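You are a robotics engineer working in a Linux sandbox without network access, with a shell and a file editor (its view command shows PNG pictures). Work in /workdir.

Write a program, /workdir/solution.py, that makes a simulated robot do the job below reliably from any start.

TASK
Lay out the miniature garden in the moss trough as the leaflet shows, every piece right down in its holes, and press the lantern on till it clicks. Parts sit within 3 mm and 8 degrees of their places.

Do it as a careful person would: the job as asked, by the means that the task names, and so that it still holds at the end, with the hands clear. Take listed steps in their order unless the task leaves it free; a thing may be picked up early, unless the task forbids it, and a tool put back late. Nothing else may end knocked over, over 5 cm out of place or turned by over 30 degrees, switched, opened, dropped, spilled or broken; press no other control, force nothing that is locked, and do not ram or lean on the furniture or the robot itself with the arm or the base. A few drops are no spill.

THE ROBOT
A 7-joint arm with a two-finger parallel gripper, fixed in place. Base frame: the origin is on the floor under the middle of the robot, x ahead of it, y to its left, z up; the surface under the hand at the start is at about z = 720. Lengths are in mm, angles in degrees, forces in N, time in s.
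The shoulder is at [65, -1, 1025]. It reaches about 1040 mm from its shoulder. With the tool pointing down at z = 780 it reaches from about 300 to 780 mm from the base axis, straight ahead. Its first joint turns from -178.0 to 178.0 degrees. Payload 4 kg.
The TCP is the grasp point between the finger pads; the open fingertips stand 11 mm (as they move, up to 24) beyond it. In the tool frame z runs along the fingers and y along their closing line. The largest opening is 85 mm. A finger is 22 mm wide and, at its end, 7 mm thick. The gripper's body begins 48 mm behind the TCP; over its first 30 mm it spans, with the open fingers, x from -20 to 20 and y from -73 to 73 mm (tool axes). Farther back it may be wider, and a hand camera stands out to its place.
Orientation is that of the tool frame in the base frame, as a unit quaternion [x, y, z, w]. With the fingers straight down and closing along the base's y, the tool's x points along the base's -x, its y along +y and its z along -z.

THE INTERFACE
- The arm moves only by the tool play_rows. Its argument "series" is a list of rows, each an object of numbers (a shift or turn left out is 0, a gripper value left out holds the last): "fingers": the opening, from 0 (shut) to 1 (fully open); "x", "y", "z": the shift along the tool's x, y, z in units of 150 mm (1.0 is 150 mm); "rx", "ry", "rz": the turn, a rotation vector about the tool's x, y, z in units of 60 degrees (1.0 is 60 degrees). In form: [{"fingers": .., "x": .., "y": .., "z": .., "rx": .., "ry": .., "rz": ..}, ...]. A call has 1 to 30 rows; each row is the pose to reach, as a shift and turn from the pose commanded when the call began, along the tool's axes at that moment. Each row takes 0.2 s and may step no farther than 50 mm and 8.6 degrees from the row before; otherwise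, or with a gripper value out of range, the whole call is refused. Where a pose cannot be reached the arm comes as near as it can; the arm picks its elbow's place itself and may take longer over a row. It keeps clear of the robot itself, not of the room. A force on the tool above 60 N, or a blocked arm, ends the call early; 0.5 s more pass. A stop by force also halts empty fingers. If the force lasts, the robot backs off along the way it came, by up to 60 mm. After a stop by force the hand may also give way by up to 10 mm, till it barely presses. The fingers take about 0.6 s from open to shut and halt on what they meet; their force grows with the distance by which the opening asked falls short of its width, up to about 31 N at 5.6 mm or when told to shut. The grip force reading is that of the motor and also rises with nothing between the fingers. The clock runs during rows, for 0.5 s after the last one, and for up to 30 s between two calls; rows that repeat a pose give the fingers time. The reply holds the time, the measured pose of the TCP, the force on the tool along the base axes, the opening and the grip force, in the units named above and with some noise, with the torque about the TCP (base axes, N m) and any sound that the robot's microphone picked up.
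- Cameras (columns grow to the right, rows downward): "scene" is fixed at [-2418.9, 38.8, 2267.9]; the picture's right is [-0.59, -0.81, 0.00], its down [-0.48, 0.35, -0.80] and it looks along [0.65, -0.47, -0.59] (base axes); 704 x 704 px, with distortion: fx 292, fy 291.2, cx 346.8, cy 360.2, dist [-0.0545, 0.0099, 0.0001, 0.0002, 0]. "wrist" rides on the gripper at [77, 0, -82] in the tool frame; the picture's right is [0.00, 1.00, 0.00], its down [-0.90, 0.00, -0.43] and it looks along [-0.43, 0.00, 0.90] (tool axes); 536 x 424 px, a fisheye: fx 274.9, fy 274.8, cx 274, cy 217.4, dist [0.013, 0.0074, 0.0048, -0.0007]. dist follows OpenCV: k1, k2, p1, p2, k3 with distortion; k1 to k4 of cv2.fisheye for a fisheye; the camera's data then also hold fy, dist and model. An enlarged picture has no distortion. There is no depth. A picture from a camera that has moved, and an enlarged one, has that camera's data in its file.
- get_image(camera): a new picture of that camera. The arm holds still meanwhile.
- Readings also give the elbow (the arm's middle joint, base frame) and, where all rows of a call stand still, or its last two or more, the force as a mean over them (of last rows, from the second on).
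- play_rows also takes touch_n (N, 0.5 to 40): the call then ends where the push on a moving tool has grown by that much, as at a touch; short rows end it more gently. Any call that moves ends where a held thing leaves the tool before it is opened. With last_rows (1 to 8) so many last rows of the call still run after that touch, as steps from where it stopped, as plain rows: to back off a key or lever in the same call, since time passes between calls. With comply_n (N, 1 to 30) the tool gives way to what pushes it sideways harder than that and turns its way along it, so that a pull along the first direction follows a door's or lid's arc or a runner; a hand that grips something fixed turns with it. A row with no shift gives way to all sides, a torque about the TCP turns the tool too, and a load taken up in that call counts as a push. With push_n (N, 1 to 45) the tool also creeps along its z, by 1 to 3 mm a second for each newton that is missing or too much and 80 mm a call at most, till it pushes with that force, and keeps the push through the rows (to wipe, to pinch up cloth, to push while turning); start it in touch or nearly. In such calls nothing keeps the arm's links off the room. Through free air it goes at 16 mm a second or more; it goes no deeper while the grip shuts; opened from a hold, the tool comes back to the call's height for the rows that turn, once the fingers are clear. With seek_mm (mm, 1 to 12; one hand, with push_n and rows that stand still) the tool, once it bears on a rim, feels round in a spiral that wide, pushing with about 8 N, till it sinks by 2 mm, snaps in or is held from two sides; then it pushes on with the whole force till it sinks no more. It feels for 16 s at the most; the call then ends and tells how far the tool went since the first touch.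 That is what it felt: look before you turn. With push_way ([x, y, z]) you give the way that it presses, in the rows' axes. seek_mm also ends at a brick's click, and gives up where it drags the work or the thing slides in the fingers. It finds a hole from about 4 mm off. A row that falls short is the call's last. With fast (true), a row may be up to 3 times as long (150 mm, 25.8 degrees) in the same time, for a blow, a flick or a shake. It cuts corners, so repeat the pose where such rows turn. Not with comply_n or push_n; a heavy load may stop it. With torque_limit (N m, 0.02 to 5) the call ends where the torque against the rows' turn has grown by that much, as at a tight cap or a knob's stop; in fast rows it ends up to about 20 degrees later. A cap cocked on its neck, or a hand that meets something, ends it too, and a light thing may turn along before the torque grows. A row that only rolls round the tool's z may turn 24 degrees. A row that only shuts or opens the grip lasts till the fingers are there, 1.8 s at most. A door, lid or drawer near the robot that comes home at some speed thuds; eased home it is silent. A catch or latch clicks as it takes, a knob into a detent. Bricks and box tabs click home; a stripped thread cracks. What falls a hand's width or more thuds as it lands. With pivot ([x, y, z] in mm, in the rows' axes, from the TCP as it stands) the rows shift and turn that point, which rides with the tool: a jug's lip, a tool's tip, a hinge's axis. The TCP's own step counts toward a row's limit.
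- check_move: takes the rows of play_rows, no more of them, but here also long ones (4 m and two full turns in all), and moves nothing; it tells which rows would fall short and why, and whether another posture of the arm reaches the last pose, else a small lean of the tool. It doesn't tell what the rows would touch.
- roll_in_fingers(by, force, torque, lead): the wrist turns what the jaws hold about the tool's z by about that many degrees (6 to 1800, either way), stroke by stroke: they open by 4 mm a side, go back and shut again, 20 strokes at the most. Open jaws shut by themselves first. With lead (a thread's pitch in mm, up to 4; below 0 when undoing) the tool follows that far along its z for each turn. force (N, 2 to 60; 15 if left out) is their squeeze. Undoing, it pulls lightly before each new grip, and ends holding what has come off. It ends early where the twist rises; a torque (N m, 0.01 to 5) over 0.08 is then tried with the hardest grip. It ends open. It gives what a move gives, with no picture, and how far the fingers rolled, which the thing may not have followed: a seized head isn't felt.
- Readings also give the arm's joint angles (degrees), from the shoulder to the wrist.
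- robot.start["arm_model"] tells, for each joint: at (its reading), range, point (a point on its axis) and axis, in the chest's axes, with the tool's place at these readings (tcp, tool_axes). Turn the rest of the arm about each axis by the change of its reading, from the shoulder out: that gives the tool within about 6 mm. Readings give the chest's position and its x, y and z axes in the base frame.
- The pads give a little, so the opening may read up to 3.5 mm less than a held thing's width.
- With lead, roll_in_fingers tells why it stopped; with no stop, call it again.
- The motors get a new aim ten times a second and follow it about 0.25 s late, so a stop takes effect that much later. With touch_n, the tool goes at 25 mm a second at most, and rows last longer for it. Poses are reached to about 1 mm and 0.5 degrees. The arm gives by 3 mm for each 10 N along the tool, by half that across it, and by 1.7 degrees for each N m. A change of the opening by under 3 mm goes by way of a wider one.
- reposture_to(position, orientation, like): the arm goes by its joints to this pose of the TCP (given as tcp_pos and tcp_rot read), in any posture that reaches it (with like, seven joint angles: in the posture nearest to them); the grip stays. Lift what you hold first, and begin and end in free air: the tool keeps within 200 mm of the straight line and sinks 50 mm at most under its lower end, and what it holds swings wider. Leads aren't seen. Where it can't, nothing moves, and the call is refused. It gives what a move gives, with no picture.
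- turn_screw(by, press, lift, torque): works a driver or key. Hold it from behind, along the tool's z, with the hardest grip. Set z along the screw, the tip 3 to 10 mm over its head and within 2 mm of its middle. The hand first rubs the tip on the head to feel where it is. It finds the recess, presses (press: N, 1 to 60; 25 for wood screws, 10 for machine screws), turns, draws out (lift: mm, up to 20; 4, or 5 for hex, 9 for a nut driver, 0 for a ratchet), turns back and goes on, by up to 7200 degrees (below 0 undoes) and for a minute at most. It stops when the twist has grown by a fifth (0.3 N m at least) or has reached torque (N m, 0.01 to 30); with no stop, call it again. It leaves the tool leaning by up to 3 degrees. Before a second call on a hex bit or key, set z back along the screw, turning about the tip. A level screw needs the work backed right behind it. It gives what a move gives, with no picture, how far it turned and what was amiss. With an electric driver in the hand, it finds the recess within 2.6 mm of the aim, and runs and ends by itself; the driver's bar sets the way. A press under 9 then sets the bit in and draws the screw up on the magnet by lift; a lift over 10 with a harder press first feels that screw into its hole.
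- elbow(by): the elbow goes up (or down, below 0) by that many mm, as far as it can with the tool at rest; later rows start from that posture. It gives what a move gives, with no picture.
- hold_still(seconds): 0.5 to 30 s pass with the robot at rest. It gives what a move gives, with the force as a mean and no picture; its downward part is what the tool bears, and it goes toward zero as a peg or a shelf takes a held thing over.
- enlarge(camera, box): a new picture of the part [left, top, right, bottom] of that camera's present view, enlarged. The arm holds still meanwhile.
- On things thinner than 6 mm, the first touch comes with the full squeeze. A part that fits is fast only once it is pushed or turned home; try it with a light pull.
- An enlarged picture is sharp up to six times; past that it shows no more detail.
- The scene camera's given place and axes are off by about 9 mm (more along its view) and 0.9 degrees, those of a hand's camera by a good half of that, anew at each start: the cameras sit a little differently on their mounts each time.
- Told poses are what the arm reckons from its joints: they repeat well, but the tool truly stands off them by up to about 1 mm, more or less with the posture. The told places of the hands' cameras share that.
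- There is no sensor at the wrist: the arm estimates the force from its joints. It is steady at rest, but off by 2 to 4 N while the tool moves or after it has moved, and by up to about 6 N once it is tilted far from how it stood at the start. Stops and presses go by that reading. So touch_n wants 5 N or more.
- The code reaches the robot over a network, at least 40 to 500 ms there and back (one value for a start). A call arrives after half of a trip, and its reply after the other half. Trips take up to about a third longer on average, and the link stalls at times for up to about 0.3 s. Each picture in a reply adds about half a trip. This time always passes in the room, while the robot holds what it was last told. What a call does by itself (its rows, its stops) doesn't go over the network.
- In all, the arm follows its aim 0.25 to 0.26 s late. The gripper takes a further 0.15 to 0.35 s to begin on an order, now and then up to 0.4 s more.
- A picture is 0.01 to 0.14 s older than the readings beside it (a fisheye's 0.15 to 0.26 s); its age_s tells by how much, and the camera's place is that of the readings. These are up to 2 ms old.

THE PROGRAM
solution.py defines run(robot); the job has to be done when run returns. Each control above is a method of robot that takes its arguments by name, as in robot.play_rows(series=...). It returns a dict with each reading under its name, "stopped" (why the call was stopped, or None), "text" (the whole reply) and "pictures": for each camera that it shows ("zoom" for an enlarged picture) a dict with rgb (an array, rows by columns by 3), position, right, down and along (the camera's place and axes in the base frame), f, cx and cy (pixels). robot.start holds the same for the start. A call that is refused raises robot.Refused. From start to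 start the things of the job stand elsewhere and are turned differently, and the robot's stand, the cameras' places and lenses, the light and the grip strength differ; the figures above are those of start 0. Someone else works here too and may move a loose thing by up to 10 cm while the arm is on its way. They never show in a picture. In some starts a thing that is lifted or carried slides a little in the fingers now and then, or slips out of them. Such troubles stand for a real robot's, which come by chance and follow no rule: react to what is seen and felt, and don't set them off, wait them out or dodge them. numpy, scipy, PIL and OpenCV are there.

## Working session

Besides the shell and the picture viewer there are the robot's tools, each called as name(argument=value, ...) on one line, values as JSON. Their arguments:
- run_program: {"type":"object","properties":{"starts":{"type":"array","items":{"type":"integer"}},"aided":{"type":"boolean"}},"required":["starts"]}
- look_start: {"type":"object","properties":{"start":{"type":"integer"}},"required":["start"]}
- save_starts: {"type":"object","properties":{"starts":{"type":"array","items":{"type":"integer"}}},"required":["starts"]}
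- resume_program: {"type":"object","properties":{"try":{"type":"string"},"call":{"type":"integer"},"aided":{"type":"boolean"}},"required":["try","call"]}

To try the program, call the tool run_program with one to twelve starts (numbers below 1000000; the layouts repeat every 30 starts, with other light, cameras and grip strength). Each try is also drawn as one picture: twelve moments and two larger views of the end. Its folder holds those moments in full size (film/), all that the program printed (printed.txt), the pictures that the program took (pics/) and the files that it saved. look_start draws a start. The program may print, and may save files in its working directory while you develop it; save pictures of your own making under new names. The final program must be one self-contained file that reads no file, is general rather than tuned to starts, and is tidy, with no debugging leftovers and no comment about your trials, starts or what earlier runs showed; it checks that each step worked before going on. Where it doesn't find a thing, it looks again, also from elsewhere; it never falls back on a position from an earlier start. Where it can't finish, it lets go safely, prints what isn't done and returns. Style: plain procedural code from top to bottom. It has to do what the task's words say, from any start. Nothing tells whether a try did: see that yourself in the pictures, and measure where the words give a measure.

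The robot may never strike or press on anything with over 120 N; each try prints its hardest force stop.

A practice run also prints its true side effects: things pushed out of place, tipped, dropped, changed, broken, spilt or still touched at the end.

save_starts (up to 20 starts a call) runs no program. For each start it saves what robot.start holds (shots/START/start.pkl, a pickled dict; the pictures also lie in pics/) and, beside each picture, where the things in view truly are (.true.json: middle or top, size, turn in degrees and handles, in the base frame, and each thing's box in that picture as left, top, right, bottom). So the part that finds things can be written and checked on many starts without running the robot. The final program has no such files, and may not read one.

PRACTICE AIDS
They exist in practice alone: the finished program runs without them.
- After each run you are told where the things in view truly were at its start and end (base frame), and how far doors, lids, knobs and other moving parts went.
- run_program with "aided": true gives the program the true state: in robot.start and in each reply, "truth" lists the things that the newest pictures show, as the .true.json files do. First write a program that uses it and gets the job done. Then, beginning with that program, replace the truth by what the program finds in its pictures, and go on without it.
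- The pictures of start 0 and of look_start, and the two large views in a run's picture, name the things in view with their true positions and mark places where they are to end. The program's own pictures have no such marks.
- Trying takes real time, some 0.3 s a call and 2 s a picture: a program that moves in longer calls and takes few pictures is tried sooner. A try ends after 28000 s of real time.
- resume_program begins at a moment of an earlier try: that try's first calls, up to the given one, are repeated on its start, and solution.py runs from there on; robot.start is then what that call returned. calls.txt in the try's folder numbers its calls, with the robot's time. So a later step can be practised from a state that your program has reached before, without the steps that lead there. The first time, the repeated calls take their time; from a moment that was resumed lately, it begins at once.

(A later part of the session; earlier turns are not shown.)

View /workdir/pics/m0.png

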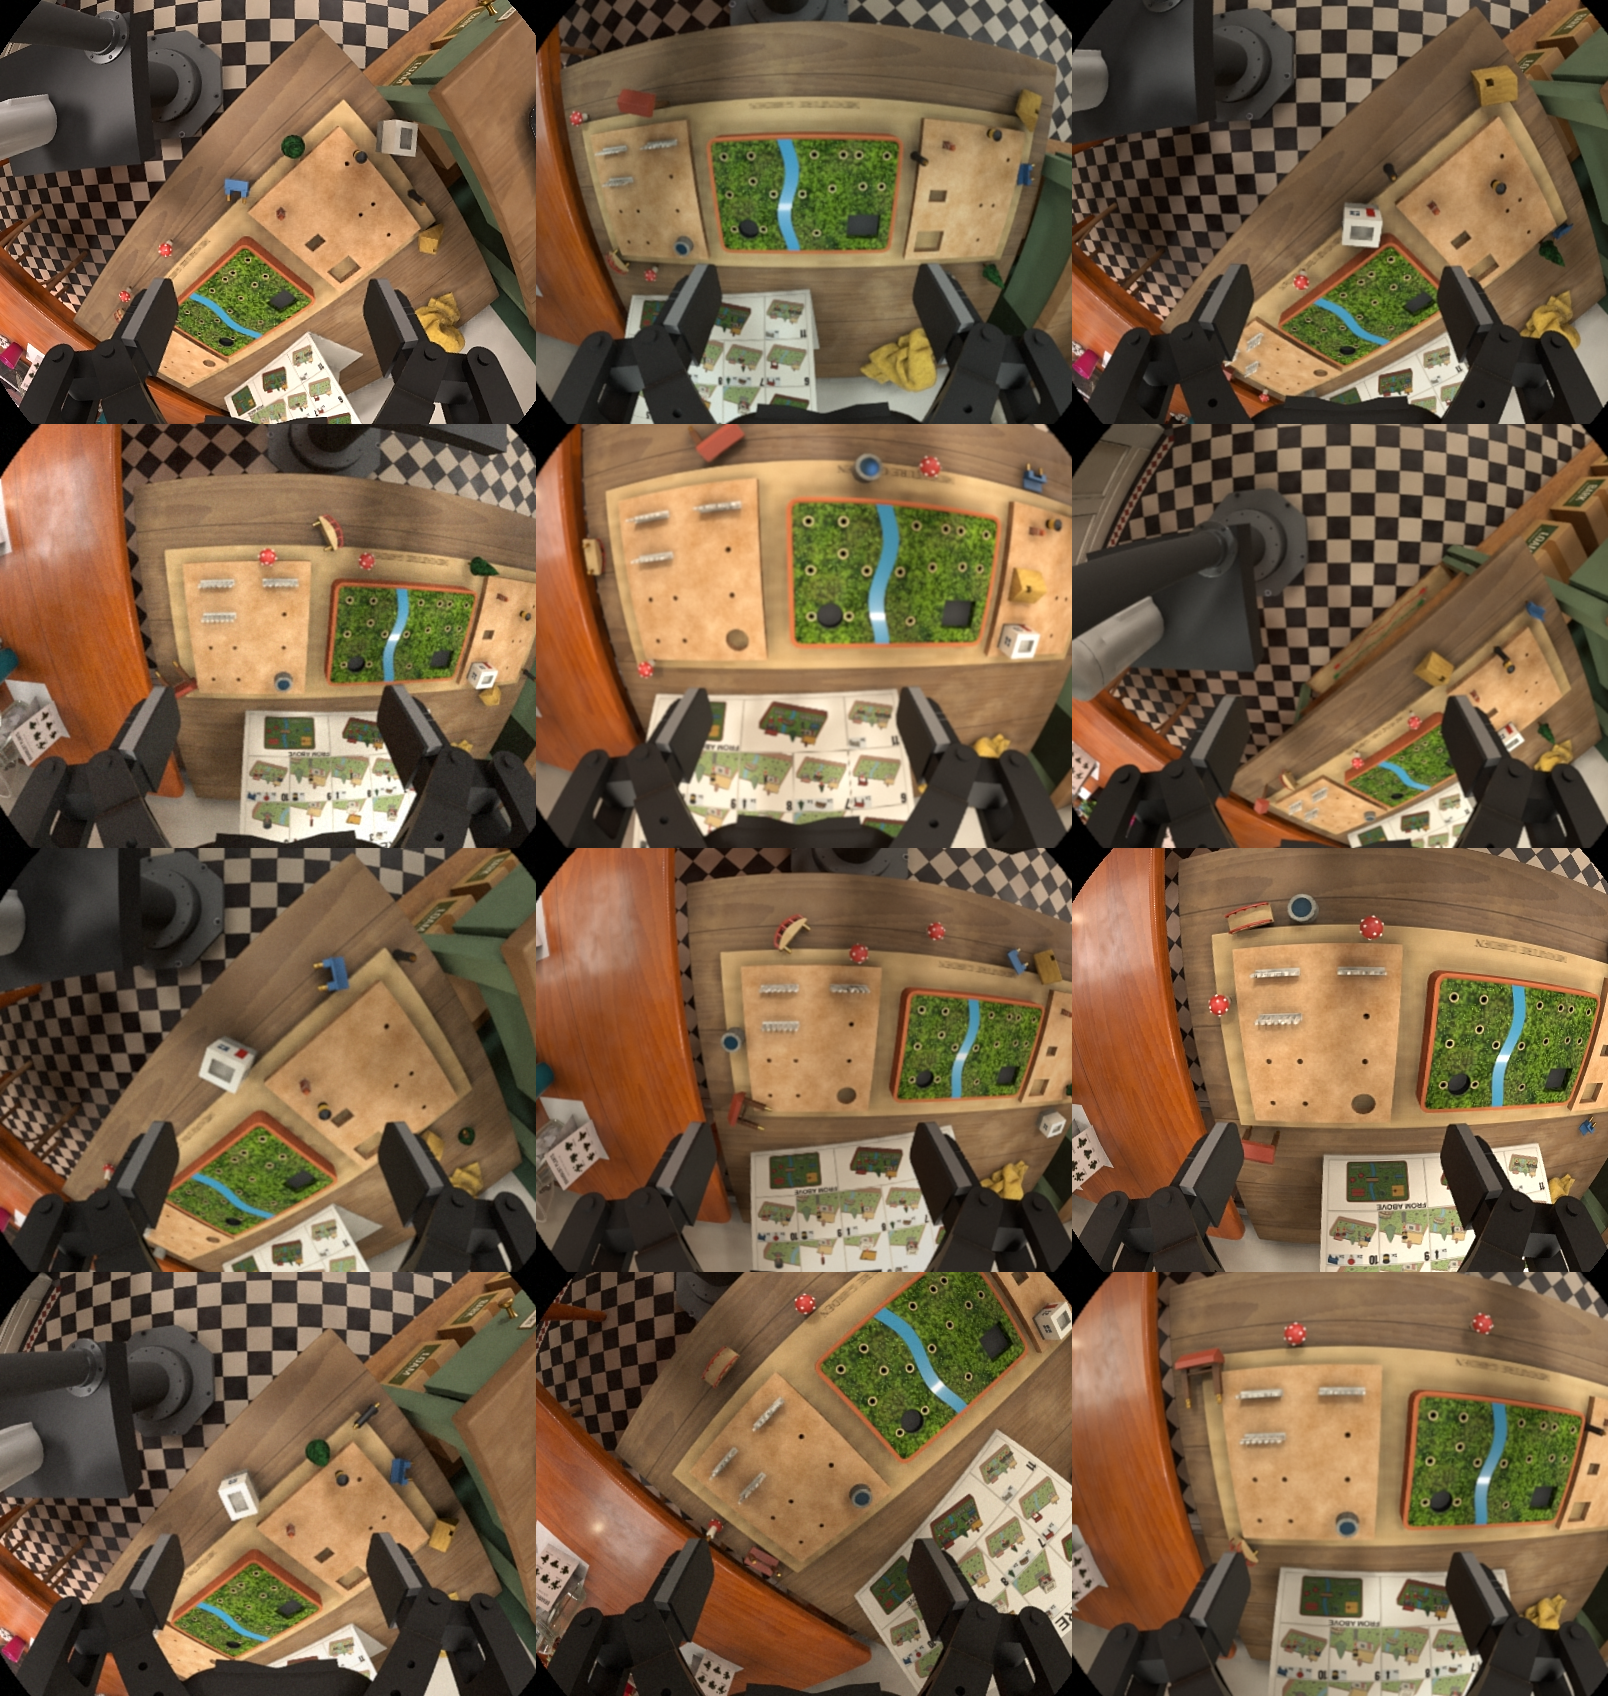

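```bash
cd /workdir; cat > survey2.py <<'E'
import pickle,json,numpy as np,cv2,collections
R=collections.defaultdict(list)
for s in range(30):
    d=pickle.load(open(f'shots/{s}/start.pkl','rb'))
    seen={}
    for c in ['wrist','scene']:
        for t in json.load(open(f'shots/{s}/pics/000_{c}.true.json'))['things']:
            seen[(t['name'],tuple(t.get('centre',t.get('top',[]))))]=t
    ch=[t for t in seen.values() if t['name']=='brick chimney']
    tr=[t for t in seen.values() if t['name']=='moss trough']
    if tr: yaw=tr[0]['yaw']; c=np.array(tr[0]['centre'][:2])
    else:
        yaw=ch[0]['yaw']
    a=np.radians(yaw); M=np.array([[np.cos(a),-np.sin(a)],[np.sin(a),np.cos(a)]])
    if not tr: c=np.array(ch[0]['centre'][:2])-M@np.array([-215,-85])
    print(s,c.round(),yaw,'tcp',np.round(d['tcp_pos']),'scene d',round(np.linalg.norm(d['pictures']['scene']['position']-np.r_[c,740])),d['pictures']['scene']['f'],len(seen))
    for t in seen.values():
        if 'yaw' in t:
            p=M.T@(np.array(t['centre'][:2])-c)
            R[t['name']].append((t['tilt'],s,int(p[0]),int(p[1]),int(t['centre'][2]),int((t['yaw']-yaw+180)%360-180),int(np.hypot(*t['centre'][:2]))))
for k,v in R.items():
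    if k in('picket fence','moss trough','brick chimney'):
        print(k,collections.Counter((a[0],round(a[2]/5)*5,round(a[3]/5)*5,a[4],a[5]) for a in v)); continue
    print(k,'maxr',max(a[6] for a in v),'minr',min(a[6] for a in v),'x',min(a[2] for a in v),max(a[2] for a in v),'y',min(a[3] for a in v),max(a[3] for a in v))
    print('  ',' '.join(f's{a[1]}:t{a[0]},z{a[4]}' for a in sorted(v)))
E
python3 survey2.py
```

```text
0 [461. 355.] -45.0 tcp [ 146.  436. 1074.] scene d 3276 292.0 11
1 [527.  75.] -90.0 tcp [ 452.   87. 1055.] scene d 3056 333.8 16
2 [496. 461.] -45.0 tcp [ 208.  425. 1021.] scene d 747 326.0 16
3 [527.  25.] -90.0 tcp [ 411. -207. 1087.] scene d 2514 298.8 16
4 [527.  25.] -90.0 tcp [ 536.  -91. 1000.] scene d 988 402.0 16
5 [425. 532.] -45.0 tcp [ -13.  376. 1067.] scene d 2906 346.6 15
6 [532. 355.] -45.0 tcp [214. 407. 991.] scene d 765 300.5 16
7 [527. 125.] -90.0 tcp [ 446. -150. 1060.] scene d 2950 292.0 16
8 [577. 175.] -90.0 tcp [530. -66. 992.] scene d 3042 292.0 16
9 [425. 390.] -45.0 tcp [  51.  457. 1027.] scene d 768 263.6 16
10 [355. 461.] -45.0 tcp [ 457.  294. 1037.] scene d 3803 718.8 16
11 [527. -25.] -90.0 tcp [ 486. -242. 1004.] scene d 2725 295.9 16
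12 [355. 461.] -45.0 tcp [184. 448. 995.] scene d 3024 292.0 14
13 [319. 496.] -45.0 tcp [-79. 453. 997.] scene d 2590 292.0 11
14 [355. 461.] -45.0 tcp [ 208.  410. 1014.] scene d 720 322.1 16
15 [577. 125.] -90.0 tcp [ 460. -241. 1031.] scene d 3085 292.0 15
16 [355. 532.] -45.0 tcp [ 213.  433. 1041.] scene d 4540 900.9 16
17 [461. 355.] -45.0 tcp [ 449.   99. 1086.] scene d 747 293.6 16
18 [657.  75.] -90.0 tcp [ 464.  184. 1028.] scene d 3032 292.0 16
19 [355. 461.] -45.0 tcp [ 200.  414. 1075.] scene d 3998 900.9 15
20 [577. 125.] -90.0 tcp [ 543.  148. 1066.] scene d 2763 297.3 16
21 [627. 125.] -90.0 tcp [ 523. -151.  998.] scene d 688 309.3 16
22 [527. 125.] -90.0 tcp [ 250.  386. 1014.] scene d 3029 340.3 15
23 [ 567. -320.] -135.0 tcp [ 499. -216.  988.] scene d 3249 334.6 16
24 [527. 125.] -90.0 tcp [ 273.  370. 1031.] scene d 3016 292.0 15
25 [ 426. -461.] -135.0 tcp [ 488. -239.  985.] scene d 2970 292.0 15
26 [461. 426.] -45.0 tcp [ 450.   98. 1086.] scene d 3343 337.0 14
27 [527. 125.] -90.0 tcp [ 474. -264. 1004.] scene d 2702 292.0 14
28 [390. 496.] -45.0 tcp [ 258.  381. 1064.] scene d 2936 292.0 16
29 [602. 214.] -45.0 tcp [ 470. -142. 1028.] scene d 3051 327.0 15
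model cottage maxr 938 minr 428 x -439 -21 y -180 187
   s1:t0,z747 s2:t0,z757 s3:t0,z757 s4:t0,z757 s5:t0,z757 s7:t0,z747 s9:t0,z747 s10:t0,z757 s14:t0,z757 s15:t0,z757 s16:t0,z757 s17:t0,z757 s19:t0,z747 s20:t0,z757 s22:t0,z747 s24:t0,z757 s27:t0,z757 s13:t10,z752 s23:t10,z752 s28:t12,z752 s0:t13,z753 s6:t13,z752 s25:t14,z753 s12:t15,z754 s18:t15,z754 s29:t15,z754 s8:t16,z751 s21:t16,z754 s11:t19,z755 s26:t25,z753
arched bridge maxr 846 minr 375 x 99 444 y -188 149
   s2:t0,z738 s6:t0,z748 s8:t0,z738 s10:t0,z738 s12:t0,z748 s20:t0,z738 s21:t0,z738 s26:t0,z748 s28:t0,z738 s29:t0,z750 s0:t14,z743 s27:t15,z743 s15:t22,z742 s24:t28,z742 s19:t30,z741 s1:t32,z741 s14:t35,z741 s11:t38,z740 s16:t46,z739 s17:t90,z742 s22:t91,z733 s23:t91,z733 s7:t92,z737 s9:t93,z738 s5:t94,z737 s3:t95,z738 s18:t134,z741 s4:t170,z737
model fir tree maxr 929 minr 417 x -431 -86 y -168 246
   s0:t0,z763 s1:t0,z763 s2:t0,z773 s3:t0,z773 s4:t0,z773 s5:t0,z763 s7:t0,z775 s8:t0,z763 s9:t0,z763 s10:t0,z763 s11:t0,z773 s12:t0,z763 s13:t0,z763 s15:t0,z773 s16:t0,z763 s18:t0,z763 s19:t0,z773 s20:t0,z763 s21:t0,z763 s22:t0,z763 s23:t0,z773 s24:t0,z773 s25:t0,z763 s26:t0,z773 s27:t0,z763 s28:t0,z763 s17:t1,z773 s6:t104,z734 s14:t104,z734 s29:t105,z758
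garden seat maxr 909 minr 379 x -424 -74 y -198 182
   s5:t17,z739 s20:t65,z730 s14:t66,z730 s2:t67,z733 s13:t78,z734 s10:t80,z732 s6:t81,z732 s7:t81,z733 s12:t81,z734 s19:t83,z738 s1:t84,z738 s3:t84,z738 s4:t84,z728 s8:t84,z728 s9:t84,z738 s11:t84,z738 s15:t84,z728 s16:t84,z738 s18:t84,z728 s22:t84,z738 s23:t84,z728 s25:t84,z738 s26:t84,z728 s29:t84,z728 s17:t86,z733 s28:t86,z734 s0:t98,z734 s21:t131,z734 s24:t133,z729
model lamp post maxr 926 minr 475 x -435 -88 y -173 183
   s0:t0,z760 s1:t0,z760 s2:t0,z750 s3:t0,z760 s4:t0,z760 s5:t0,z760 s6:t0,z750 s7:t0,z750 s8:t0,z750 s10:t0,z750 s11:t0,z760 s13:t0,z760 s14:t0,z760 s15:t0,z760 s16:t0,z760 s17:t0,z750 s19:t0,z760 s20:t0,z760 s21:t0,z750 s22:t0,z750 s23:t0,z760 s24:t0,z750 s25:t0,z750 s26:t0,z750 s27:t0,z760 s28:t0,z750 s29:t0,z760 s9:t67,z734 s12:t100,z730 s18:t100,z730
spotted toadstool maxr 857 minr 340 x -96 437 y -247 163
   s0:t0,z742 s0:t0,z742 s1:t0,z742 s1:t0,z742 s2:t0,z752 s2:t0,z752 s3:t0,z752 s3:t0,z752 s4:t0,z752 s4:t0,z752 s5:t0,z752 s5:t0,z752 s6:t0,z752 s7:t0,z742 s7:t0,z752 s8:t0,z752 s8:t0,z752 s9:t0,z742 s9:t0,z752 s10:t0,z742 s11:t0,z742 s11:t0,z742 s12:t0,z752 s12:t0,z742 s13:t0,z742 s13:t0,z752 s14:t0,z752 s14:t0,z742 s15:t0,z742 s16:t0,z742 s16:t0,z752 s17:t0,z742 s17:t0,z752 s18:t0,z752 s18:t0,z752 s19:t0,z752 s19:t0,z742 s20:t0,z742 s20:t0,z752 s21:t0,z752 s21:t0,z742 s22:t0,z752 s22:t0,z752 s23:t0,z742 s24:t0,z742 s24:t0,z752 s25:t0,z752 s26:t0,z752 s26:t0,z742 s27:t0,z742 s27:t0,z742 s28:t0,z742 s29:t0,z742 s29:t0,z742 s15:t42,z748 s23:t73,z729 s6:t157,z742 s10:t157,z742
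thatched roof maxr 929 minr 392 x -429 -18 y -181 193
   s4:t0,z755 s5:t0,z739 s6:t0,z739 s9:t0,z749 s18:t0,z739 s21:t0,z755 s22:t0,z755 s23:t0,z739 s25:t0,z739 s3:t3,z740 s8:t3,z740 s12:t3,z740 s17:t3,z740 s26:t3,z740 s29:t3,z740 s10:t4,z740 s13:t4,z740 s14:t4,z740 s20:t4,z740 s27:t4,z740 s28:t4,z740 s24:t5,z740 s11:t10,z751 s2:t22,z744 s16:t22,z743 s0:t23,z743 s15:t25,z743 s19:t25,z743 s7:t26,z743 s1:t27,z743
brick chimney Counter({(0, -215, -85, 751, 0): 30})
post lantern maxr 786 minr 497 x -367 -192 y -110 -19
   s0:t0,z758 s1:t0,z758 s2:t0,z758 s3:t0,z758 s4:t0,z758 s5:t0,z758 s6:t0,z758 s7:t0,z758 s8:t0,z758 s9:t0,z758 s10:t0,z758 s11:t0,z758 s12:t0,z758 s14:t0,z758 s15:t0,z758 s16:t0,z758 s17:t0,z758 s18:t0,z758 s19:t0,z758 s20:t0,z758 s21:t0,z758 s22:t0,z758 s23:t0,z758 s24:t0,z758 s25:t0,z758 s26:t0,z758 s27:t0,z758 s28:t0,z758 s29:t0,z758
stone well maxr 951 minr 365 x 7 448 y -179 180
   s1:t0,z746 s2:t0,z736 s3:t0,z746 s4:t0,z746 s5:t0,z746 s7:t0,z746 s8:t0,z736 s9:t0,z746 s10:t0,z746 s11:t0,z746 s12:t0,z746 s15:t0,z746 s16:t0,z736 s17:t0,z746 s18:t0,z746 s19:t0,z746 s22:t0,z736 s24:t0,z746 s27:t0,z746 s28:t0,z746 s29:t0,z746 s21:t22,z740 s6:t24,z741 s20:t25,z741 s14:t90,z736 s23:t90,z736 s25:t90,z736
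well canopy maxr 863 minr 361 x 86 434 y -201 164
   s1:t0,z755 s5:t0,z755 s8:t0,z755 s24:t0,z755 s27:t0,z755 s23:t13,z767 s2:t69,z738 s6:t74,z738 s16:t74,z738 s18:t74,z737 s22:t74,z737 s26:t74,z739 s4:t75,z732 s9:t75,z737 s21:t86,z736 s19:t88,z743 s3:t90,z747 s14:t90,z747 s17:t90,z742 s28:t90,z742 s15:t91,z742 s7:t92,z748 s20:t92,z744 s11:t93,z748 s12:t101,z749 s25:t102,z742 s10:t147,z750 s29:t147,z750
picket fence Counter({(0, 220, -90, 752, 0): 28, (0, 320, -35, 752, 0): 27, (0, 320, -90, 752, 0): 27})
moss trough Counter({(0, 0, 0, 746, 0): 19})
miniature garden board maxr 630 minr 581 x 0 0 y 0 0
   s12:t0,z732 s19:t0,z732 s25:t0,z732 s28:t0,z732
```

```bash
cd /workdir; mkdir -p dev; cat > dev/base.py <<'E'
import numpy as np, cv2, pickle, os, sys, time
from scipy.spatial.transform import Rotation as Rot

def Rz(a): return Rot.from_euler('z',a,degrees=True).as_matrix()
def Rx(a): return Rot.from_euler('x',a,degrees=True).as_matrix()
def Ry(a): return Rot.from_euler('y',a,degrees=True).as_matrix()
DOWN=np.diag([-1.,1,-1])
class A: pass
S=A()
def init(robot):
    S.robot=robot; S.r=robot.start
    S.p=np.array(S.r['tcp_pos'],float); S.R=Rot.from_quat(S.r['tcp_rot']).as_matrix()
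def go(p,R,f=None,step=40,**kw):
    p=np.array(p,float)
    d=p-S.p; rv=Rot.from_matrix(S.R.T@R).as_rotvec(degrees=True)
    n=int(max(1,np.ceil(np.linalg.norm(d)/step),np.ceil(np.linalg.norm(rv)/8)))
    if n>30:
        go(S.p+d/2,S.R@Rot.from_rotvec(rv/2,degrees=True).as_matrix(),f,step,**kw); return go(p,R,f,step,**kw)
    dl=S.R.T@d; rows=[]
    for i in range(1,n+1):
        a=dl*i/n/150; b=rv*i/n/60
        row=dict(x=a[0],y=a[1],z=a[2],rx=b[0],ry=b[1],rz=b[2])
        if f is not None: row['fingers']=f
        rows.append({k:float(v) for k,v in row.items()})
    S.r=S.robot.play_rows(series=rows,**kw)
    S.p=p;S.R=R
    q=np.array(S.r['tcp_pos'])
    if S.r['stopped'] or np.linalg.norm(q-p)>3:
        print('STOP',S.r['stopped'],q,p); S.p=q; S.R=Rot.from_quat(S.r['tcp_rot']).as_matrix()
    return S.r
E
cat dev/base.py > solution.py; cat >> solution.py <<'E'
def run(robot):
    init(robot)
    print(os.getcwd(), sys.version, [a for a in dir(robot) if not a.startswith('_')])
    print(robot.start.get('truth'))
    out=[]
    t=time.time()
    r=go([600,-60,1050],Ry(-25)@DOWN)
    print(r['text'],r.keys(),list(r['pictures']),time.time()-t)
    r=robot.get_image(camera='wrist'); out.append(r)
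    print(r['text'],time.time()-t)
    for box in ([130,40,410,300],[130,40,280,170],[260,40,410,170],[130,150,280,300],[260,150,410,300]):
        r=robot.enlarge(camera='wrist',box=box); out.append(r)
        print({k:(v if k!='rgb' else v.shape) for k,v in r['pictures']['zoom'].items()},time.time()-t)
    r=go([560,75,1000],Ry(25)@DOWN)
    r=robot.get_image(camera='wrist'); out.append(r)
    r=robot.enlarge(camera='wrist',box=[130,100,410,320]); out.append(r)
    print(r.get('truth'))
    pickle.dump(out,open('out.pkl','wb'))
E
```

```text
(no output)
```

run_program(starts=[1], aided=true)

```text
start 1: the program ran to its end; ended at 6 s after 10 calls; force stops 0; side effects: none; picture: runs/004_start1/film.png
truly, at the start (base frame, mm): model cottage middle [714.0, 340.0, 747.0], turned 82.0 degrees; stone well middle [617.0, -140.0, 746.0], turned -90.0 degrees; well canopy middle [368.0, -163.0, 755.0], turned -107.0 degrees; arched bridge middle [670.0, -324.0, 741.0], turned -167.0 degrees; model fir tree middle [686.0, 450.0, 763.0], turned -84.0 degrees; garden seat middle [481.0, 480.0, 738.0], turned -165.0 degrees; model lamp post middle [463.0, 241.0, 760.0], turned 127.0 degrees; picket fence middle [492.0, -245.0, 752.0], turned -90.0 degrees; picket fence middle [437.0, -245.0, 752.0], turned -90.0 degrees; picket fence middle [437.0, -147.0, 752.0], turned -90.0 degrees; spotted toadstool middle [687.0, -234.0, 742.0], turned 160.0 degrees; spotted toadstool middle [371.0, -318.0, 742.0], turned -171.0 degrees; thatched roof middle [364.0, 455.0, 743.0], turned -37.0 degrees; brick chimney middle [442.0, 290.0, 751.0], turned -90.0 degrees; post lantern middle [416.0, 371.0, 758.0], turned 135.0 degrees; moss trough middle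 [527.0, 75.0, 746.0], turned -90.0 degrees
truly, at the end (base frame, mm): model cottage middle [714.0, 340.0, 747.0], turned 82.0 degrees; stone well middle [617.0, -140.0, 746.0], turned -90.0 degrees; well canopy middle [368.0, -163.0, 755.0], turned -107.0 degrees; arched bridge middle [670.0, -324.0, 741.0], turned -167.0 degrees; model fir tree middle [686.0, 450.0, 763.0], turned -84.0 degrees; garden seat middle [481.0, 480.0, 738.0], turned -165.0 degrees; model lamp post middle [463.0, 241.0, 760.0], turned 127.0 degrees; picket fence middle [492.0, -245.0, 752.0], turned -90.0 degrees; picket fence middle [437.0, -245.0, 752.0], turned -90.0 degrees; picket fence middle [437.0, -147.0, 752.0], turned -90.0 degrees; spotted toadstool middle [687.0, -234.0, 742.0], turned 160.0 degrees; spotted toadstool middle [371.0, -318.0, 742.0], turned -171.0 degrees; thatched roof middle [364.0, 455.0, 743.0], turned -37.0 degrees; brick chimney middle [442.0, 290.0, 751.0], turned -90.0 degrees; post lantern middle [416.0, 371.0, 758.0], turned 135.0 degrees; moss trough middle [527.0, 75.0, 746.0], turned -90.0 degrees
,  1.    , -0.0019]), 'down': array([0.639 , 0.0038, 0.7691]), 'along': array([ 0.7691,  0.0016, -0.639 ]), 'f': 879.3, 'cx': 46.9, 'cy': 239.1, 'age_s': 0.191, 'rgb': (536, 536, 3)} 8.829724788665771
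[{'name': 'model cottage', 'centre': [714.0, 340.0, 747.0], 'size': [50.0, 40.0, 54.0], 'yaw': 82.0, 'tilt': 0, 'foot_top_z': [720.0, 774.0]}, {'name': 'stone well', 'centre': [617.0, -140.0, 746.0], 'size': [32.0, 32.0, 32.0], 'yaw': -90.0, 'tilt': 0, 'foot_top_z': [730.0, 762.0]}, {'name': 'well canopy', 'centre': [368.0, -163.0, 755.0], 'size': [56.0, 34.0, 71.0], 'yaw': -107.0, 'tilt': 0, 'foot_top_z': [720.0, 791.0]}, {'name': 'arched bridge', 'centre': [670.0, -324.0, 741.0], 'size': [56.0, 24.0, 35.0], 'yaw': -167.0, 'tilt': 32, 'foot_top_z': [714.0, 768.0]}, {'name': 'model fir tree', 'centre': [686.0, 450.0, 763.0], 'size': [36.0, 36.0, 86.0], 'yaw': -84.0, 'tilt': 0, 'foot_top_z': [720.0, 806.0]}, {'name': 'garden seat', 'centre': [481.0, 480.0, 738.0], 'size': [40.0, 16.0, 38.0], 'yaw': -165.0, 'tilt': 84, 'foot_top_z': [728.0, 748.0]}, {'name': 'model lamp post', 'centre': [463.0, 241.0, 760.0], 'size': [16.0, 16.0, 60.0], 'yaw': 127.0, 'tilt': 0, 'foot_top_z': [730.0, 789.0]}, {'name': 'picket fence', 'centre': [492.0, -245.0, 752.0], 'size': [54.0, 9.0, 40.0], 'yaw': -90.0, 'tilt': 0, 'foot_top_z': [732.0, 772.0]}, {'name': 'picket fence', 'centre': [437.0, -245.0, 752.0], 'size': [54.0, 9.0, 40.0], 'yaw': -90.0, 'tilt': 0, 'foot_top_z': [732.0, 772.0]}, {'name': 'picket fence', 'centre': [437.0, -147.0, 752.0], 'size': [54.0, 9.0, 40.0], 'yaw': -90.0, 'tilt': 0, 'foot_top_z': [732.0, 772.0]}, {'name': 'spotted toadstool', 'centre': [687.0, -234.0, 742.0], 'size': [25.0, 25.0, 44.0], 'yaw': 160.0, 'tilt': 0, 'foot_top_z': [720.0, 765.0]}, {'name': 'spotted toadstool', 'centre': [371.0, -318.0, 742.0], 'size': [25.0, 25.0, 44.0], 'yaw': -171.0, 'tilt': 0, 'foot_top_z': [720.0, 765.0]}, {'name': 'thatched roof', 'centre': [364.0, 455.0, 743.0], 'size': [56.0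, 52.0, 38.0], 'yaw': -37.0, 'tilt': 27, 'foot_top_z': [714.0, 773.0]}, {'name': 'brick chimney', 'centre': [442.0, 290.0, 751.0], 'size': [10.0, 10.0, 42.0], 'yaw': -90.0, 'tilt': 0, 'foot_top_z': [730.0, 772.0]}, {'name': 'post lantern', 'centre': [416.0, 371.0, 758.0], 'size': [19.0, 19.0, 28.0], 'yaw': 135.0, 'tilt': 0, 'foot_top_z': [744.0, 772.0]}, {'name': 'moss trough', 'centre': [527.0, 75.0, 746.0], 'size': [278.0, 188.0, 32.0], 'yaw': -90.0, 'tilt': 0, 'foot_top_z': [730.0, 762.0]}]
```

```bash
cd /workdir; ls -R runs/004_start1; cut -c1-600 runs/004_start1/printed.txt; cat runs/004_start1/calls.txt | cut -c1-200
```

```text
runs/004_start1:
calls.txt
film
film.png
out.pkl
pics
printed.txt
solution.py

runs/004_start1/film:
00_0s.png
01_0s.png
02_0s.png
03_5s.png
04_5s.png
05_5s.png
06_5s.png
07_5s.png
08_5s.png
09_6s.png
10_6s.png
11_6s.png

runs/004_start1/pics:
000_scene.json
000_scene.png
000_wrist.json
000_wrist.png
002_wrist.json
002_wrist.png
003_zoom.json
003_zoom.png
004_zoom.json
004_zoom.png
005_zoom.json
005_zoom.png
006_zoom.json
006_zoom.png
007_zoom.json
007_zoom.png
010_wrist.json
010_wrist.png
011_zoom.json
011_zoom.png
/workdir/runs/004_start1 3.13.15 (main, Aug  5 2026, 12:25:43) [GCC 15.3.0] ['Refused', 'start']
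[{'name': 'model cottage', 'centre': [714.0, 340.0, 747.0], 'size': [50.0, 40.0, 54.0], 'yaw': 82.0, 'tilt': 0, 'foot_top_z': [720.0, 774.0]}, {'name': 'stone well', 'centre': [617.0, -140.0, 746.0], 'size': [32.0, 32.0, 32.0], 'yaw': -90.0, 'tilt': 0, 'foot_top_z': [730.0, 762.0]}, {'name': 'well canopy', 'centre': [368.0, -163.0, 755.0], 'size': [56.0, 34.0, 71.0], 'yaw': -107.0, 'tilt': 0, 'foot_top_z': [720.0, 791.0]}, {'name': 'arched bridge', 'centre': [670.0, -324.0, 741.0], 'size': [56.0, 24.0, 35.0], 'yaw': -167.0, 'tilt': 32, 'foot_top_z': [714.0, 768.0]}, {'name': 'model fir tree', 
t: 1.8
tcp_pos: [600.6, -60.1, 1049.6]
tcp_rot: [-0.002, 0.977, 0.0, 0.214]
force: [-1.1, 1.9, -0.9]
ft_torque: [-0.1, -0.3, -0.19]
finger_gap: 85.2
gripper_force: 0.0
joint angles: [-49.8, 28.4, -63.5, 90.6, 34.4, 53.7, 159.8]
elbow: [179.0, -155.2, 1397.9]
joints allow a turn about the tool's z of: [360.0, -40.0]
chest position: [-0.1, -0.1, 1025.1]
chest axes: [[1.0, 0.0, 0.0], [0.0, 1.0, 0.0], [0.0, 0.0, 1.0]] dict_keys(['stopped', 'text', 't', 'tcp_pos', 'tcp_rot', 'force', 'ft_torque', 'finger_gap', 'gripper_force', 'joint angles', 'elbow', "joints allow a turn about the tool's z of", 'chest position', 'chest axes', 'truth', 'pictures']) [] 1.4758403301239014
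taken 3.4995782375335693
{'position': array([ 496.7,  -59.2, 1092. ]), 'right': array([-0.0035,  1.    , -0.0019]), 'down': array([0.6393, 0.0037, 0.769 ]), 'along': array([ 0.769 ,  0.0014, -0.6393]), 'f': 410.4, 'cx': 277.1, 'cy': 368.8, 'age_s': 0.192, 'rgb': (536, 536, 3)} 4.7010273933410645
{'position': array([ 496.6,  -59. , 1092. ]), 'right': array([-0.0037,  1.    , -0.002 ]), 'down': array([0.6391, 0.0039, 0.7691]), 'along': array([ 0.7691,  0.0015, -0.6391]), 'f': 764.5, 'cx': 516.4, 'cy': 652.8, 'age_s': 0.164, 'rgb': (536, 536, 3)} 5.797235488891602
{'position': array([ 496.6,  -59. , 1092. ]), 'right': array([-0.0038,  1.    , -0.0021]), 'down': array([0.639 , 0.004 , 0.7691]), 'along': array([ 0.7691,  0.0015, -0.639 ]), 'f': 777.3, 'cx': 45.8, 'cy': 655.2, 'age_s': 0.17, 'rgb': (536, 536, 3)} 6.869882822036743
{'position': array([ 496.6,  -59. , 1092.1]), 'right': array([-0.0038,  1.    , -0.002 ]), 'down': array([0.639 , 0.0039, 0.7692]), 'along': array([ 0.7692,  0.0015, -0.639 ]), 'f': 869.4, 'cx': 516.1, 'cy': 239.3, 'age_s': 0.185, 'rgb': (536, 536, 3)} 7.851294279098511
{'position': array([ 496.6,  -59. , 1092.1]), 'right': array([-0.0037,  1.    , -0.0019]), 'down': array([0.639 , 0.0038, 0.7691]), 'along': array([ 0.7691,  0.0016, -0.639 ]), 'f': 879.3, 'cx': 46.9, 'cy': 239.1, 'age_s': 0.191, 'rgb': (536, 536, 3)} 8.829724788665771
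[{'name': 'model cottage', 'centre': [714.0, 340.0, 747.0], 'size': [50.0, 40.0, 54.0], 'yaw': 82.0, 'tilt': 0, 'foot_top_z': [720.0, 774.0]}, {'name': 'stone well', 'centre': [617.0, -140.0, 746.0], 'size': [32.0, 32.0, 32.0], 'yaw': -90.0, 'tilt': 0, 'foot_top_z': [730.0, 762.0]}, {'name': 'well canopy', 'centre': [368.0, -163.0, 755.0], 'size': [56.0, 34.0, 71.0], 'yaw': -107.0, 'tilt': 0, 'foot_top_z': [720.0, 791.0]}, {'name': 'arched bridge', 'centre': [670.0, -324.0, 741.0], 'size': [56.0, 24.0, 35.0], 'yaw': -167.0, 'tilt': 32, 'foot_top_z': [714.0, 768.0]}, {'name': 'model fir tree', 
1 1.8 s play_rows
2 2.0 s get_image
3 2.2 s enlarge
4 2.5 s enlarge
5 2.7 s enlarge
6 2.9 s enlarge
7 3.2 s enlarge
8 5.3 s play_rows
9 5.5 s get_image
10 5.7 s enlarge
```

View /workdir/runs/004_start1/film.png

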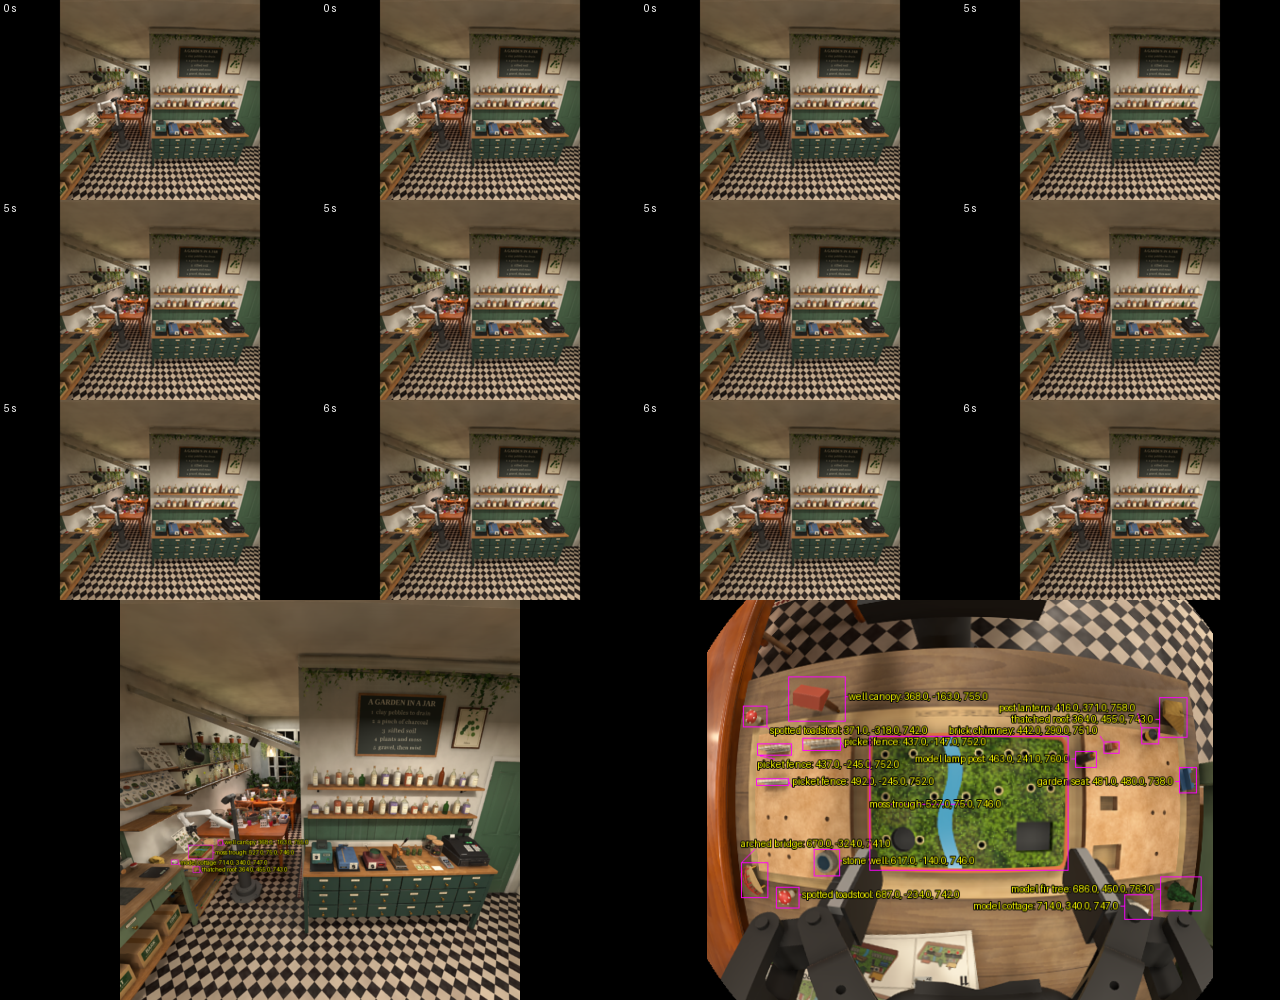

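```bash
cd /workdir; cat > dev/mont.py <<'E'
import sys,cv2,numpy as np
def mont(ims,cols,out,scale=1):
    h=max(i.shape[0] for i in ims); w=max(i.shape[1] for i in ims)
    L=[cv2.copyMakeBorder(i,0,h-i.shape[0],0,w-i.shape[1],0) for i in ims]
    while len(L)%cols: L.append(L[0]*0)
    m=np.vstack([np.hstack(L[i:i+cols]) for i in range(0,len(L),cols)])
    if scale!=1: m=cv2.resize(m,None,fx=scale,fy=scale,interpolation=cv2.INTER_AREA if scale<1 else cv2.INTER_CUBIC)
    cv2.imwrite(out,m)
if __name__=='__main__':
    a=sys.argv[1:]; cols=int(a[0]); sc=float(a[1]); flip=a[2]=='f'
    ims=[cv2.imread(f) for f in a[3:]]
    if flip: ims=[np.ascontiguousarray(i[::-1,::-1]) for i in ims]
    mont(ims,cols,'/workdir/pics/m.png',sc)
E
cd runs/004_start1/pics; python3 /workdir/dev/mont.py 3 1 f 003_zoom.png 007_zoom.png 006_zoom.png 011_zoom.png 005_zoom.png 004_zoom.png
```

```text
(no output)
```

View /workdir/pics/m.png

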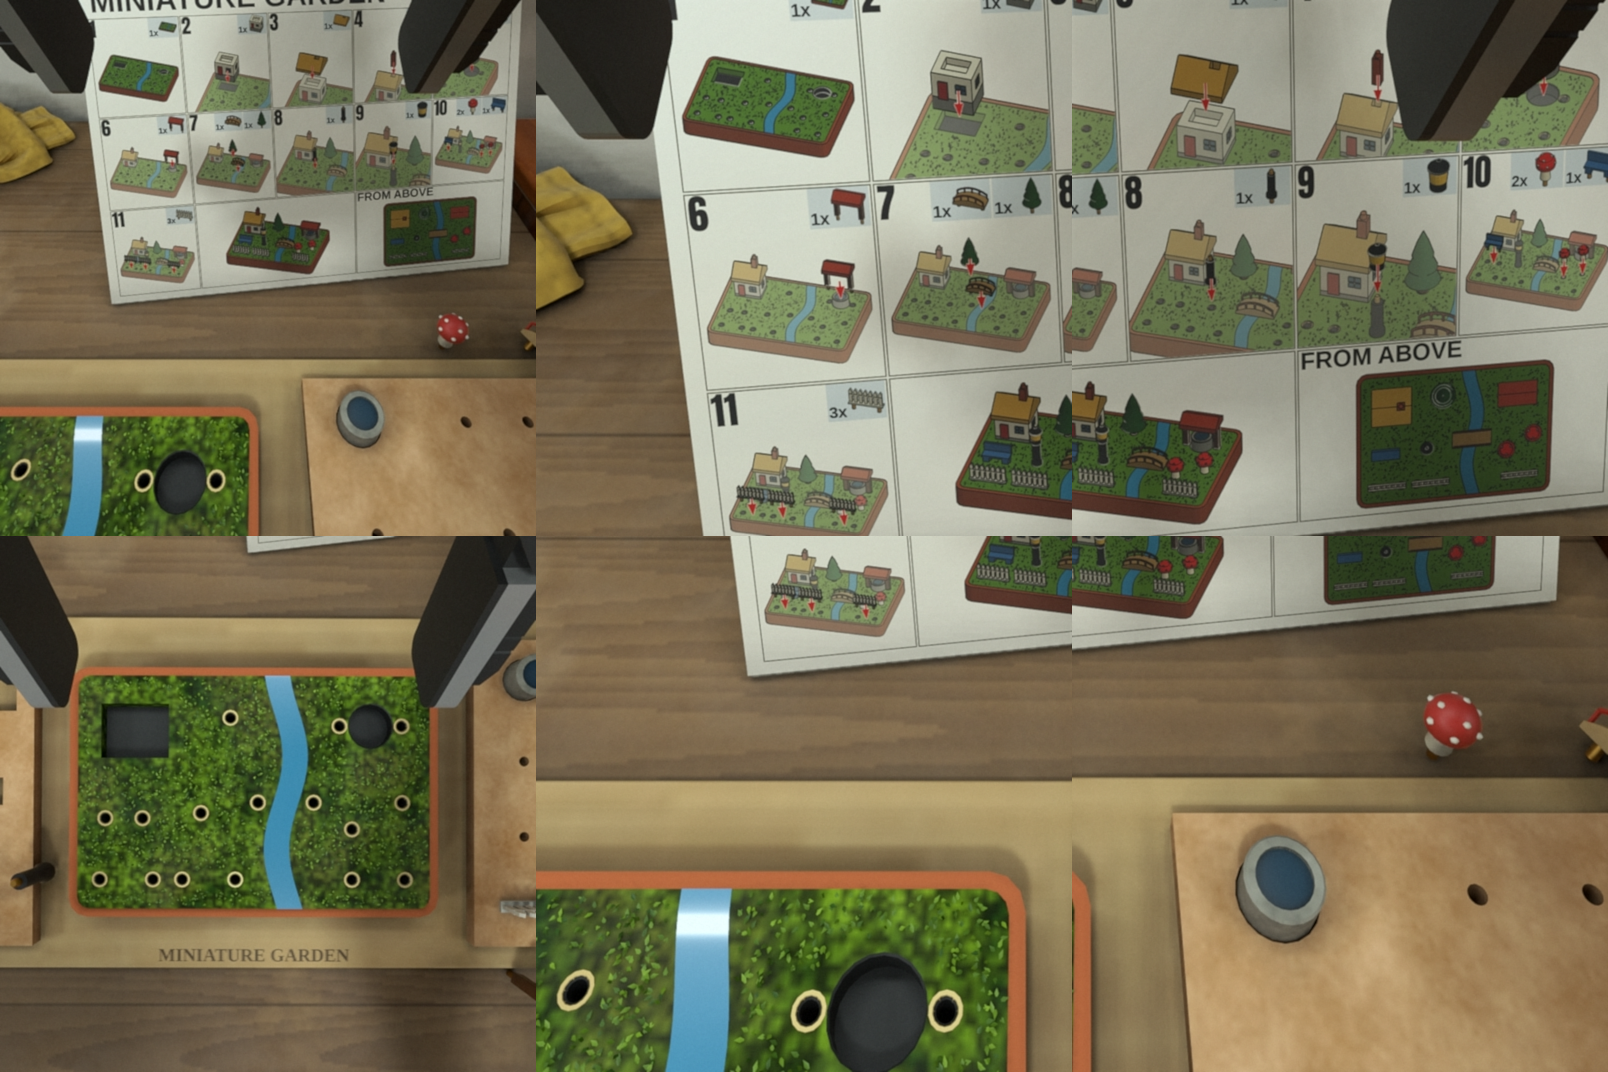

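```bash
cd /workdir; cat >> dev/base.py <<'E'

def unit(v): v=np.asarray(v,float); return v/np.linalg.norm(v)
def project(pic,P):
    P=np.asarray(P,float)
    M=np.array([pic['right'],pic['down'],pic['along']]); c=(P-pic['position'])@M.T
    m=pic.get('model')
    if m=='fisheye':
        r=np.hypot(c[...,0],c[...,1])+1e-9; th=np.arctan2(r,c[...,2]); k=pic['dist']; t2=th*th
        s=th*(1+t2*(k[0]+t2*(k[1]+t2*(k[2]+t2*k[3]))))/r
    else: s=1/c[...,2]
    return np.stack([pic['f']*c[...,0]*s+pic['cx'],pic.get('fy',pic['f'])*c[...,1]*s+pic['cy']],-1)
def cam_in_tool(st):
    pic=st['pictures']['wrist']; R=Rot.from_quat(st['tcp_rot']).as_matrix()
    return R.T@(pic['position']-np.array(st['tcp_pos'])), R.T@np.array([pic['right'],pic['down'],pic['along']]).T
def zoom(target,rad):
    st=S.robot.start; cp,cR=cam_in_tool(st)
    pic=dict(st['pictures']['wrist']); M=S.R@cR
    pic.update(position=S.p+S.R@cp,right=M[:,0],down=M[:,1],along=M[:,2])
    u=project(pic,target); h=pic['f']*np.arctan(rad/np.linalg.norm(np.array(target)-pic['position']))
    box=[int(max(0,u[0]-h)),int(max(0,u[1]-h)),int(min(535,u[0]+h)),int(min(423,u[1]+h))]
    r=S.robot.enlarge(camera='wrist',box=box)
    z=r['pictures']['zoom']; z['tcp']=(S.r['tcp_pos'],S.r['tcp_rot']); z['q']=S.r['joint angles']; z['truth']=r.get('truth'); z['box']=box; z['gap']=S.r['finger_gap']
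    return z
def view_pose(target,az,pol,dist,roll):
    # camera sits at azimuth az, pol degrees off the vertical
    cp,cR=cam_in_tool(S.robot.start)
    d=Rz(az)@np.array([np.sin(np.radians(pol)),0,np.cos(np.radians(pol))])
    al=-d; dn=Rz(roll)@np.array([1.,0,0]); dn=unit(dn-al*(al@dn)); M=np.array([np.cross(dn,al),dn,al]).T
    R=M@cR.T; U,_,V=np.linalg.svd(R); R=U@V
    return np.array(target)+d*dist-R@cp,R
def reach_ok(p,R):
    w=p-R[:,2]*309.5-np.array([60,0,1025.]); d=np.linalg.norm(w)
    return 300<d<725
E
cat > dev/t1.py <<'E'
import sys; sys.path.insert(0,'/workdir/dev')
from base import *
from mont import mont
import json
def kit(s):
    seen=[t for c in['wrist','scene'] for t in json.load(open(f'/workdir/shots/{s}/pics/000_{c}.true.json'))['things']]
    ch=[t for t in seen if t['name']=='brick chimney'][0]
    return np.r_[ch['centre'][:2],0]-Rz(ch['yaw'])@[-215,-85,0],ch['yaw']
if __name__=='__main__':
  ims=[]
  for s in range(30):
    d=pickle.load(open(f'shots/{s}/start.pkl','rb')); m=d['arm_model']; q=m['at']; P=np.array(m['point'])
    R=Rz(q[0])@Ry(q[1])@Rz(-q[2])@Ry(q[3])@Rz(-q[4])@Ry(q[5])@Rz(-q[6])
    cp,cR=cam_in_tool(d); w=d['pictures']['wrist']
    if s%3==0: print(s,d['chest position'],(R.T@np.array(m['tool_axes']).T).round(2)[0],np.linalg.norm(P[3]-P[1]).round(1),np.linalg.norm(P[5]-P[3]).round(1),np.linalg.norm(m['tcp']-P[5]).round(1),cp.round(1),cR[:,2].round(3),w['f'],w['cx'],w['cy'])
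    c,y=kit(s)
    X,Y=np.meshgrid(np.arange(-650,650,2.5),np.arange(450,-400,-2.5))
    u=project(w,np.stack([X,Y,X*0+720],-1)@Rz(y).T+c).astype('f')
    ims.append(cv2.remap(w['rgb'][:,:,::-1],u[...,0],u[...,1],1))
  mont([ims[i] for i in(0,1,2,3,7,9,18,20,23,25,26,29)],3,'pics/m.png')
E
python3 dev/t1.py
```

```text
0 [0.1, 0.1, 1024.7] [-1. -0. -0.] 420.8 314.4 309.5 [ 77.2   0.6 -81.9] [-0.43  -0.001  0.903] 274.9 274.0 217.4
3 [0.1, 0.1, 1024.6] [-1. -0.  0.] 420.8 314.4 309.5 [ 76.4  -0.7 -82. ] [-0.43  -0.001  0.903] 274.9 274.0 217.4
6 [-0.1, -0.1, 1024.8] [-1.  0.  0.] 420.8 314.4 309.5 [ 77.    0.9 -82.1] [-0.432 -0.002  0.902] 274.9 274.0 217.4
9 [0.1, -0.1, 1024.9] [-1. -0.  0.] 420.8 314.5 309.5 [ 77.6  -0.1 -82.5] [-0.43  -0.     0.903] 274.9 274.0 217.4
12 [0.0, 0.1, 1024.7] [-1. -0. -0.] 420.7 314.4 309.5 [ 76.6   1.  -82.2] [-0.431  0.     0.902] 274.9 274.0 217.4
15 [-0.1, -0.1, 1024.9] [-1. -0. -0.] 420.8 314.4 309.5 [ 77.8   0.4 -82.3] [-0.43  -0.001  0.903] 274.9 274.0 217.4
18 [-0.0, -0.2, 1024.8] [-1.  0. -0.] 420.8 314.3 309.5 [ 77.8   0.  -82.2] [-0.431  0.003  0.902] 274.9 274.0 217.4
21 [0.2, -0.2, 1024.8] [-1.  0.  0.] 420.8 314.4 309.5 [ 77.6   0.7 -82.2] [-0.429 -0.002  0.903] 274.9 274.0 217.4
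24 [-0.0, -0.0, 1024.8] [-1.  0.  0.] 420.8 314.5 309.5 [ 76.1   0.4 -82.3] [-0.43  -0.001  0.903] 274.9 274.0 217.4
27 [-0.1, 0.2, 1024.8] [-1. -0.  0.] 420.8 314.4 309.5 [ 76.1   0.6 -82.2] [-0.429  0.     0.903] 274.9 274.0 217.4
```

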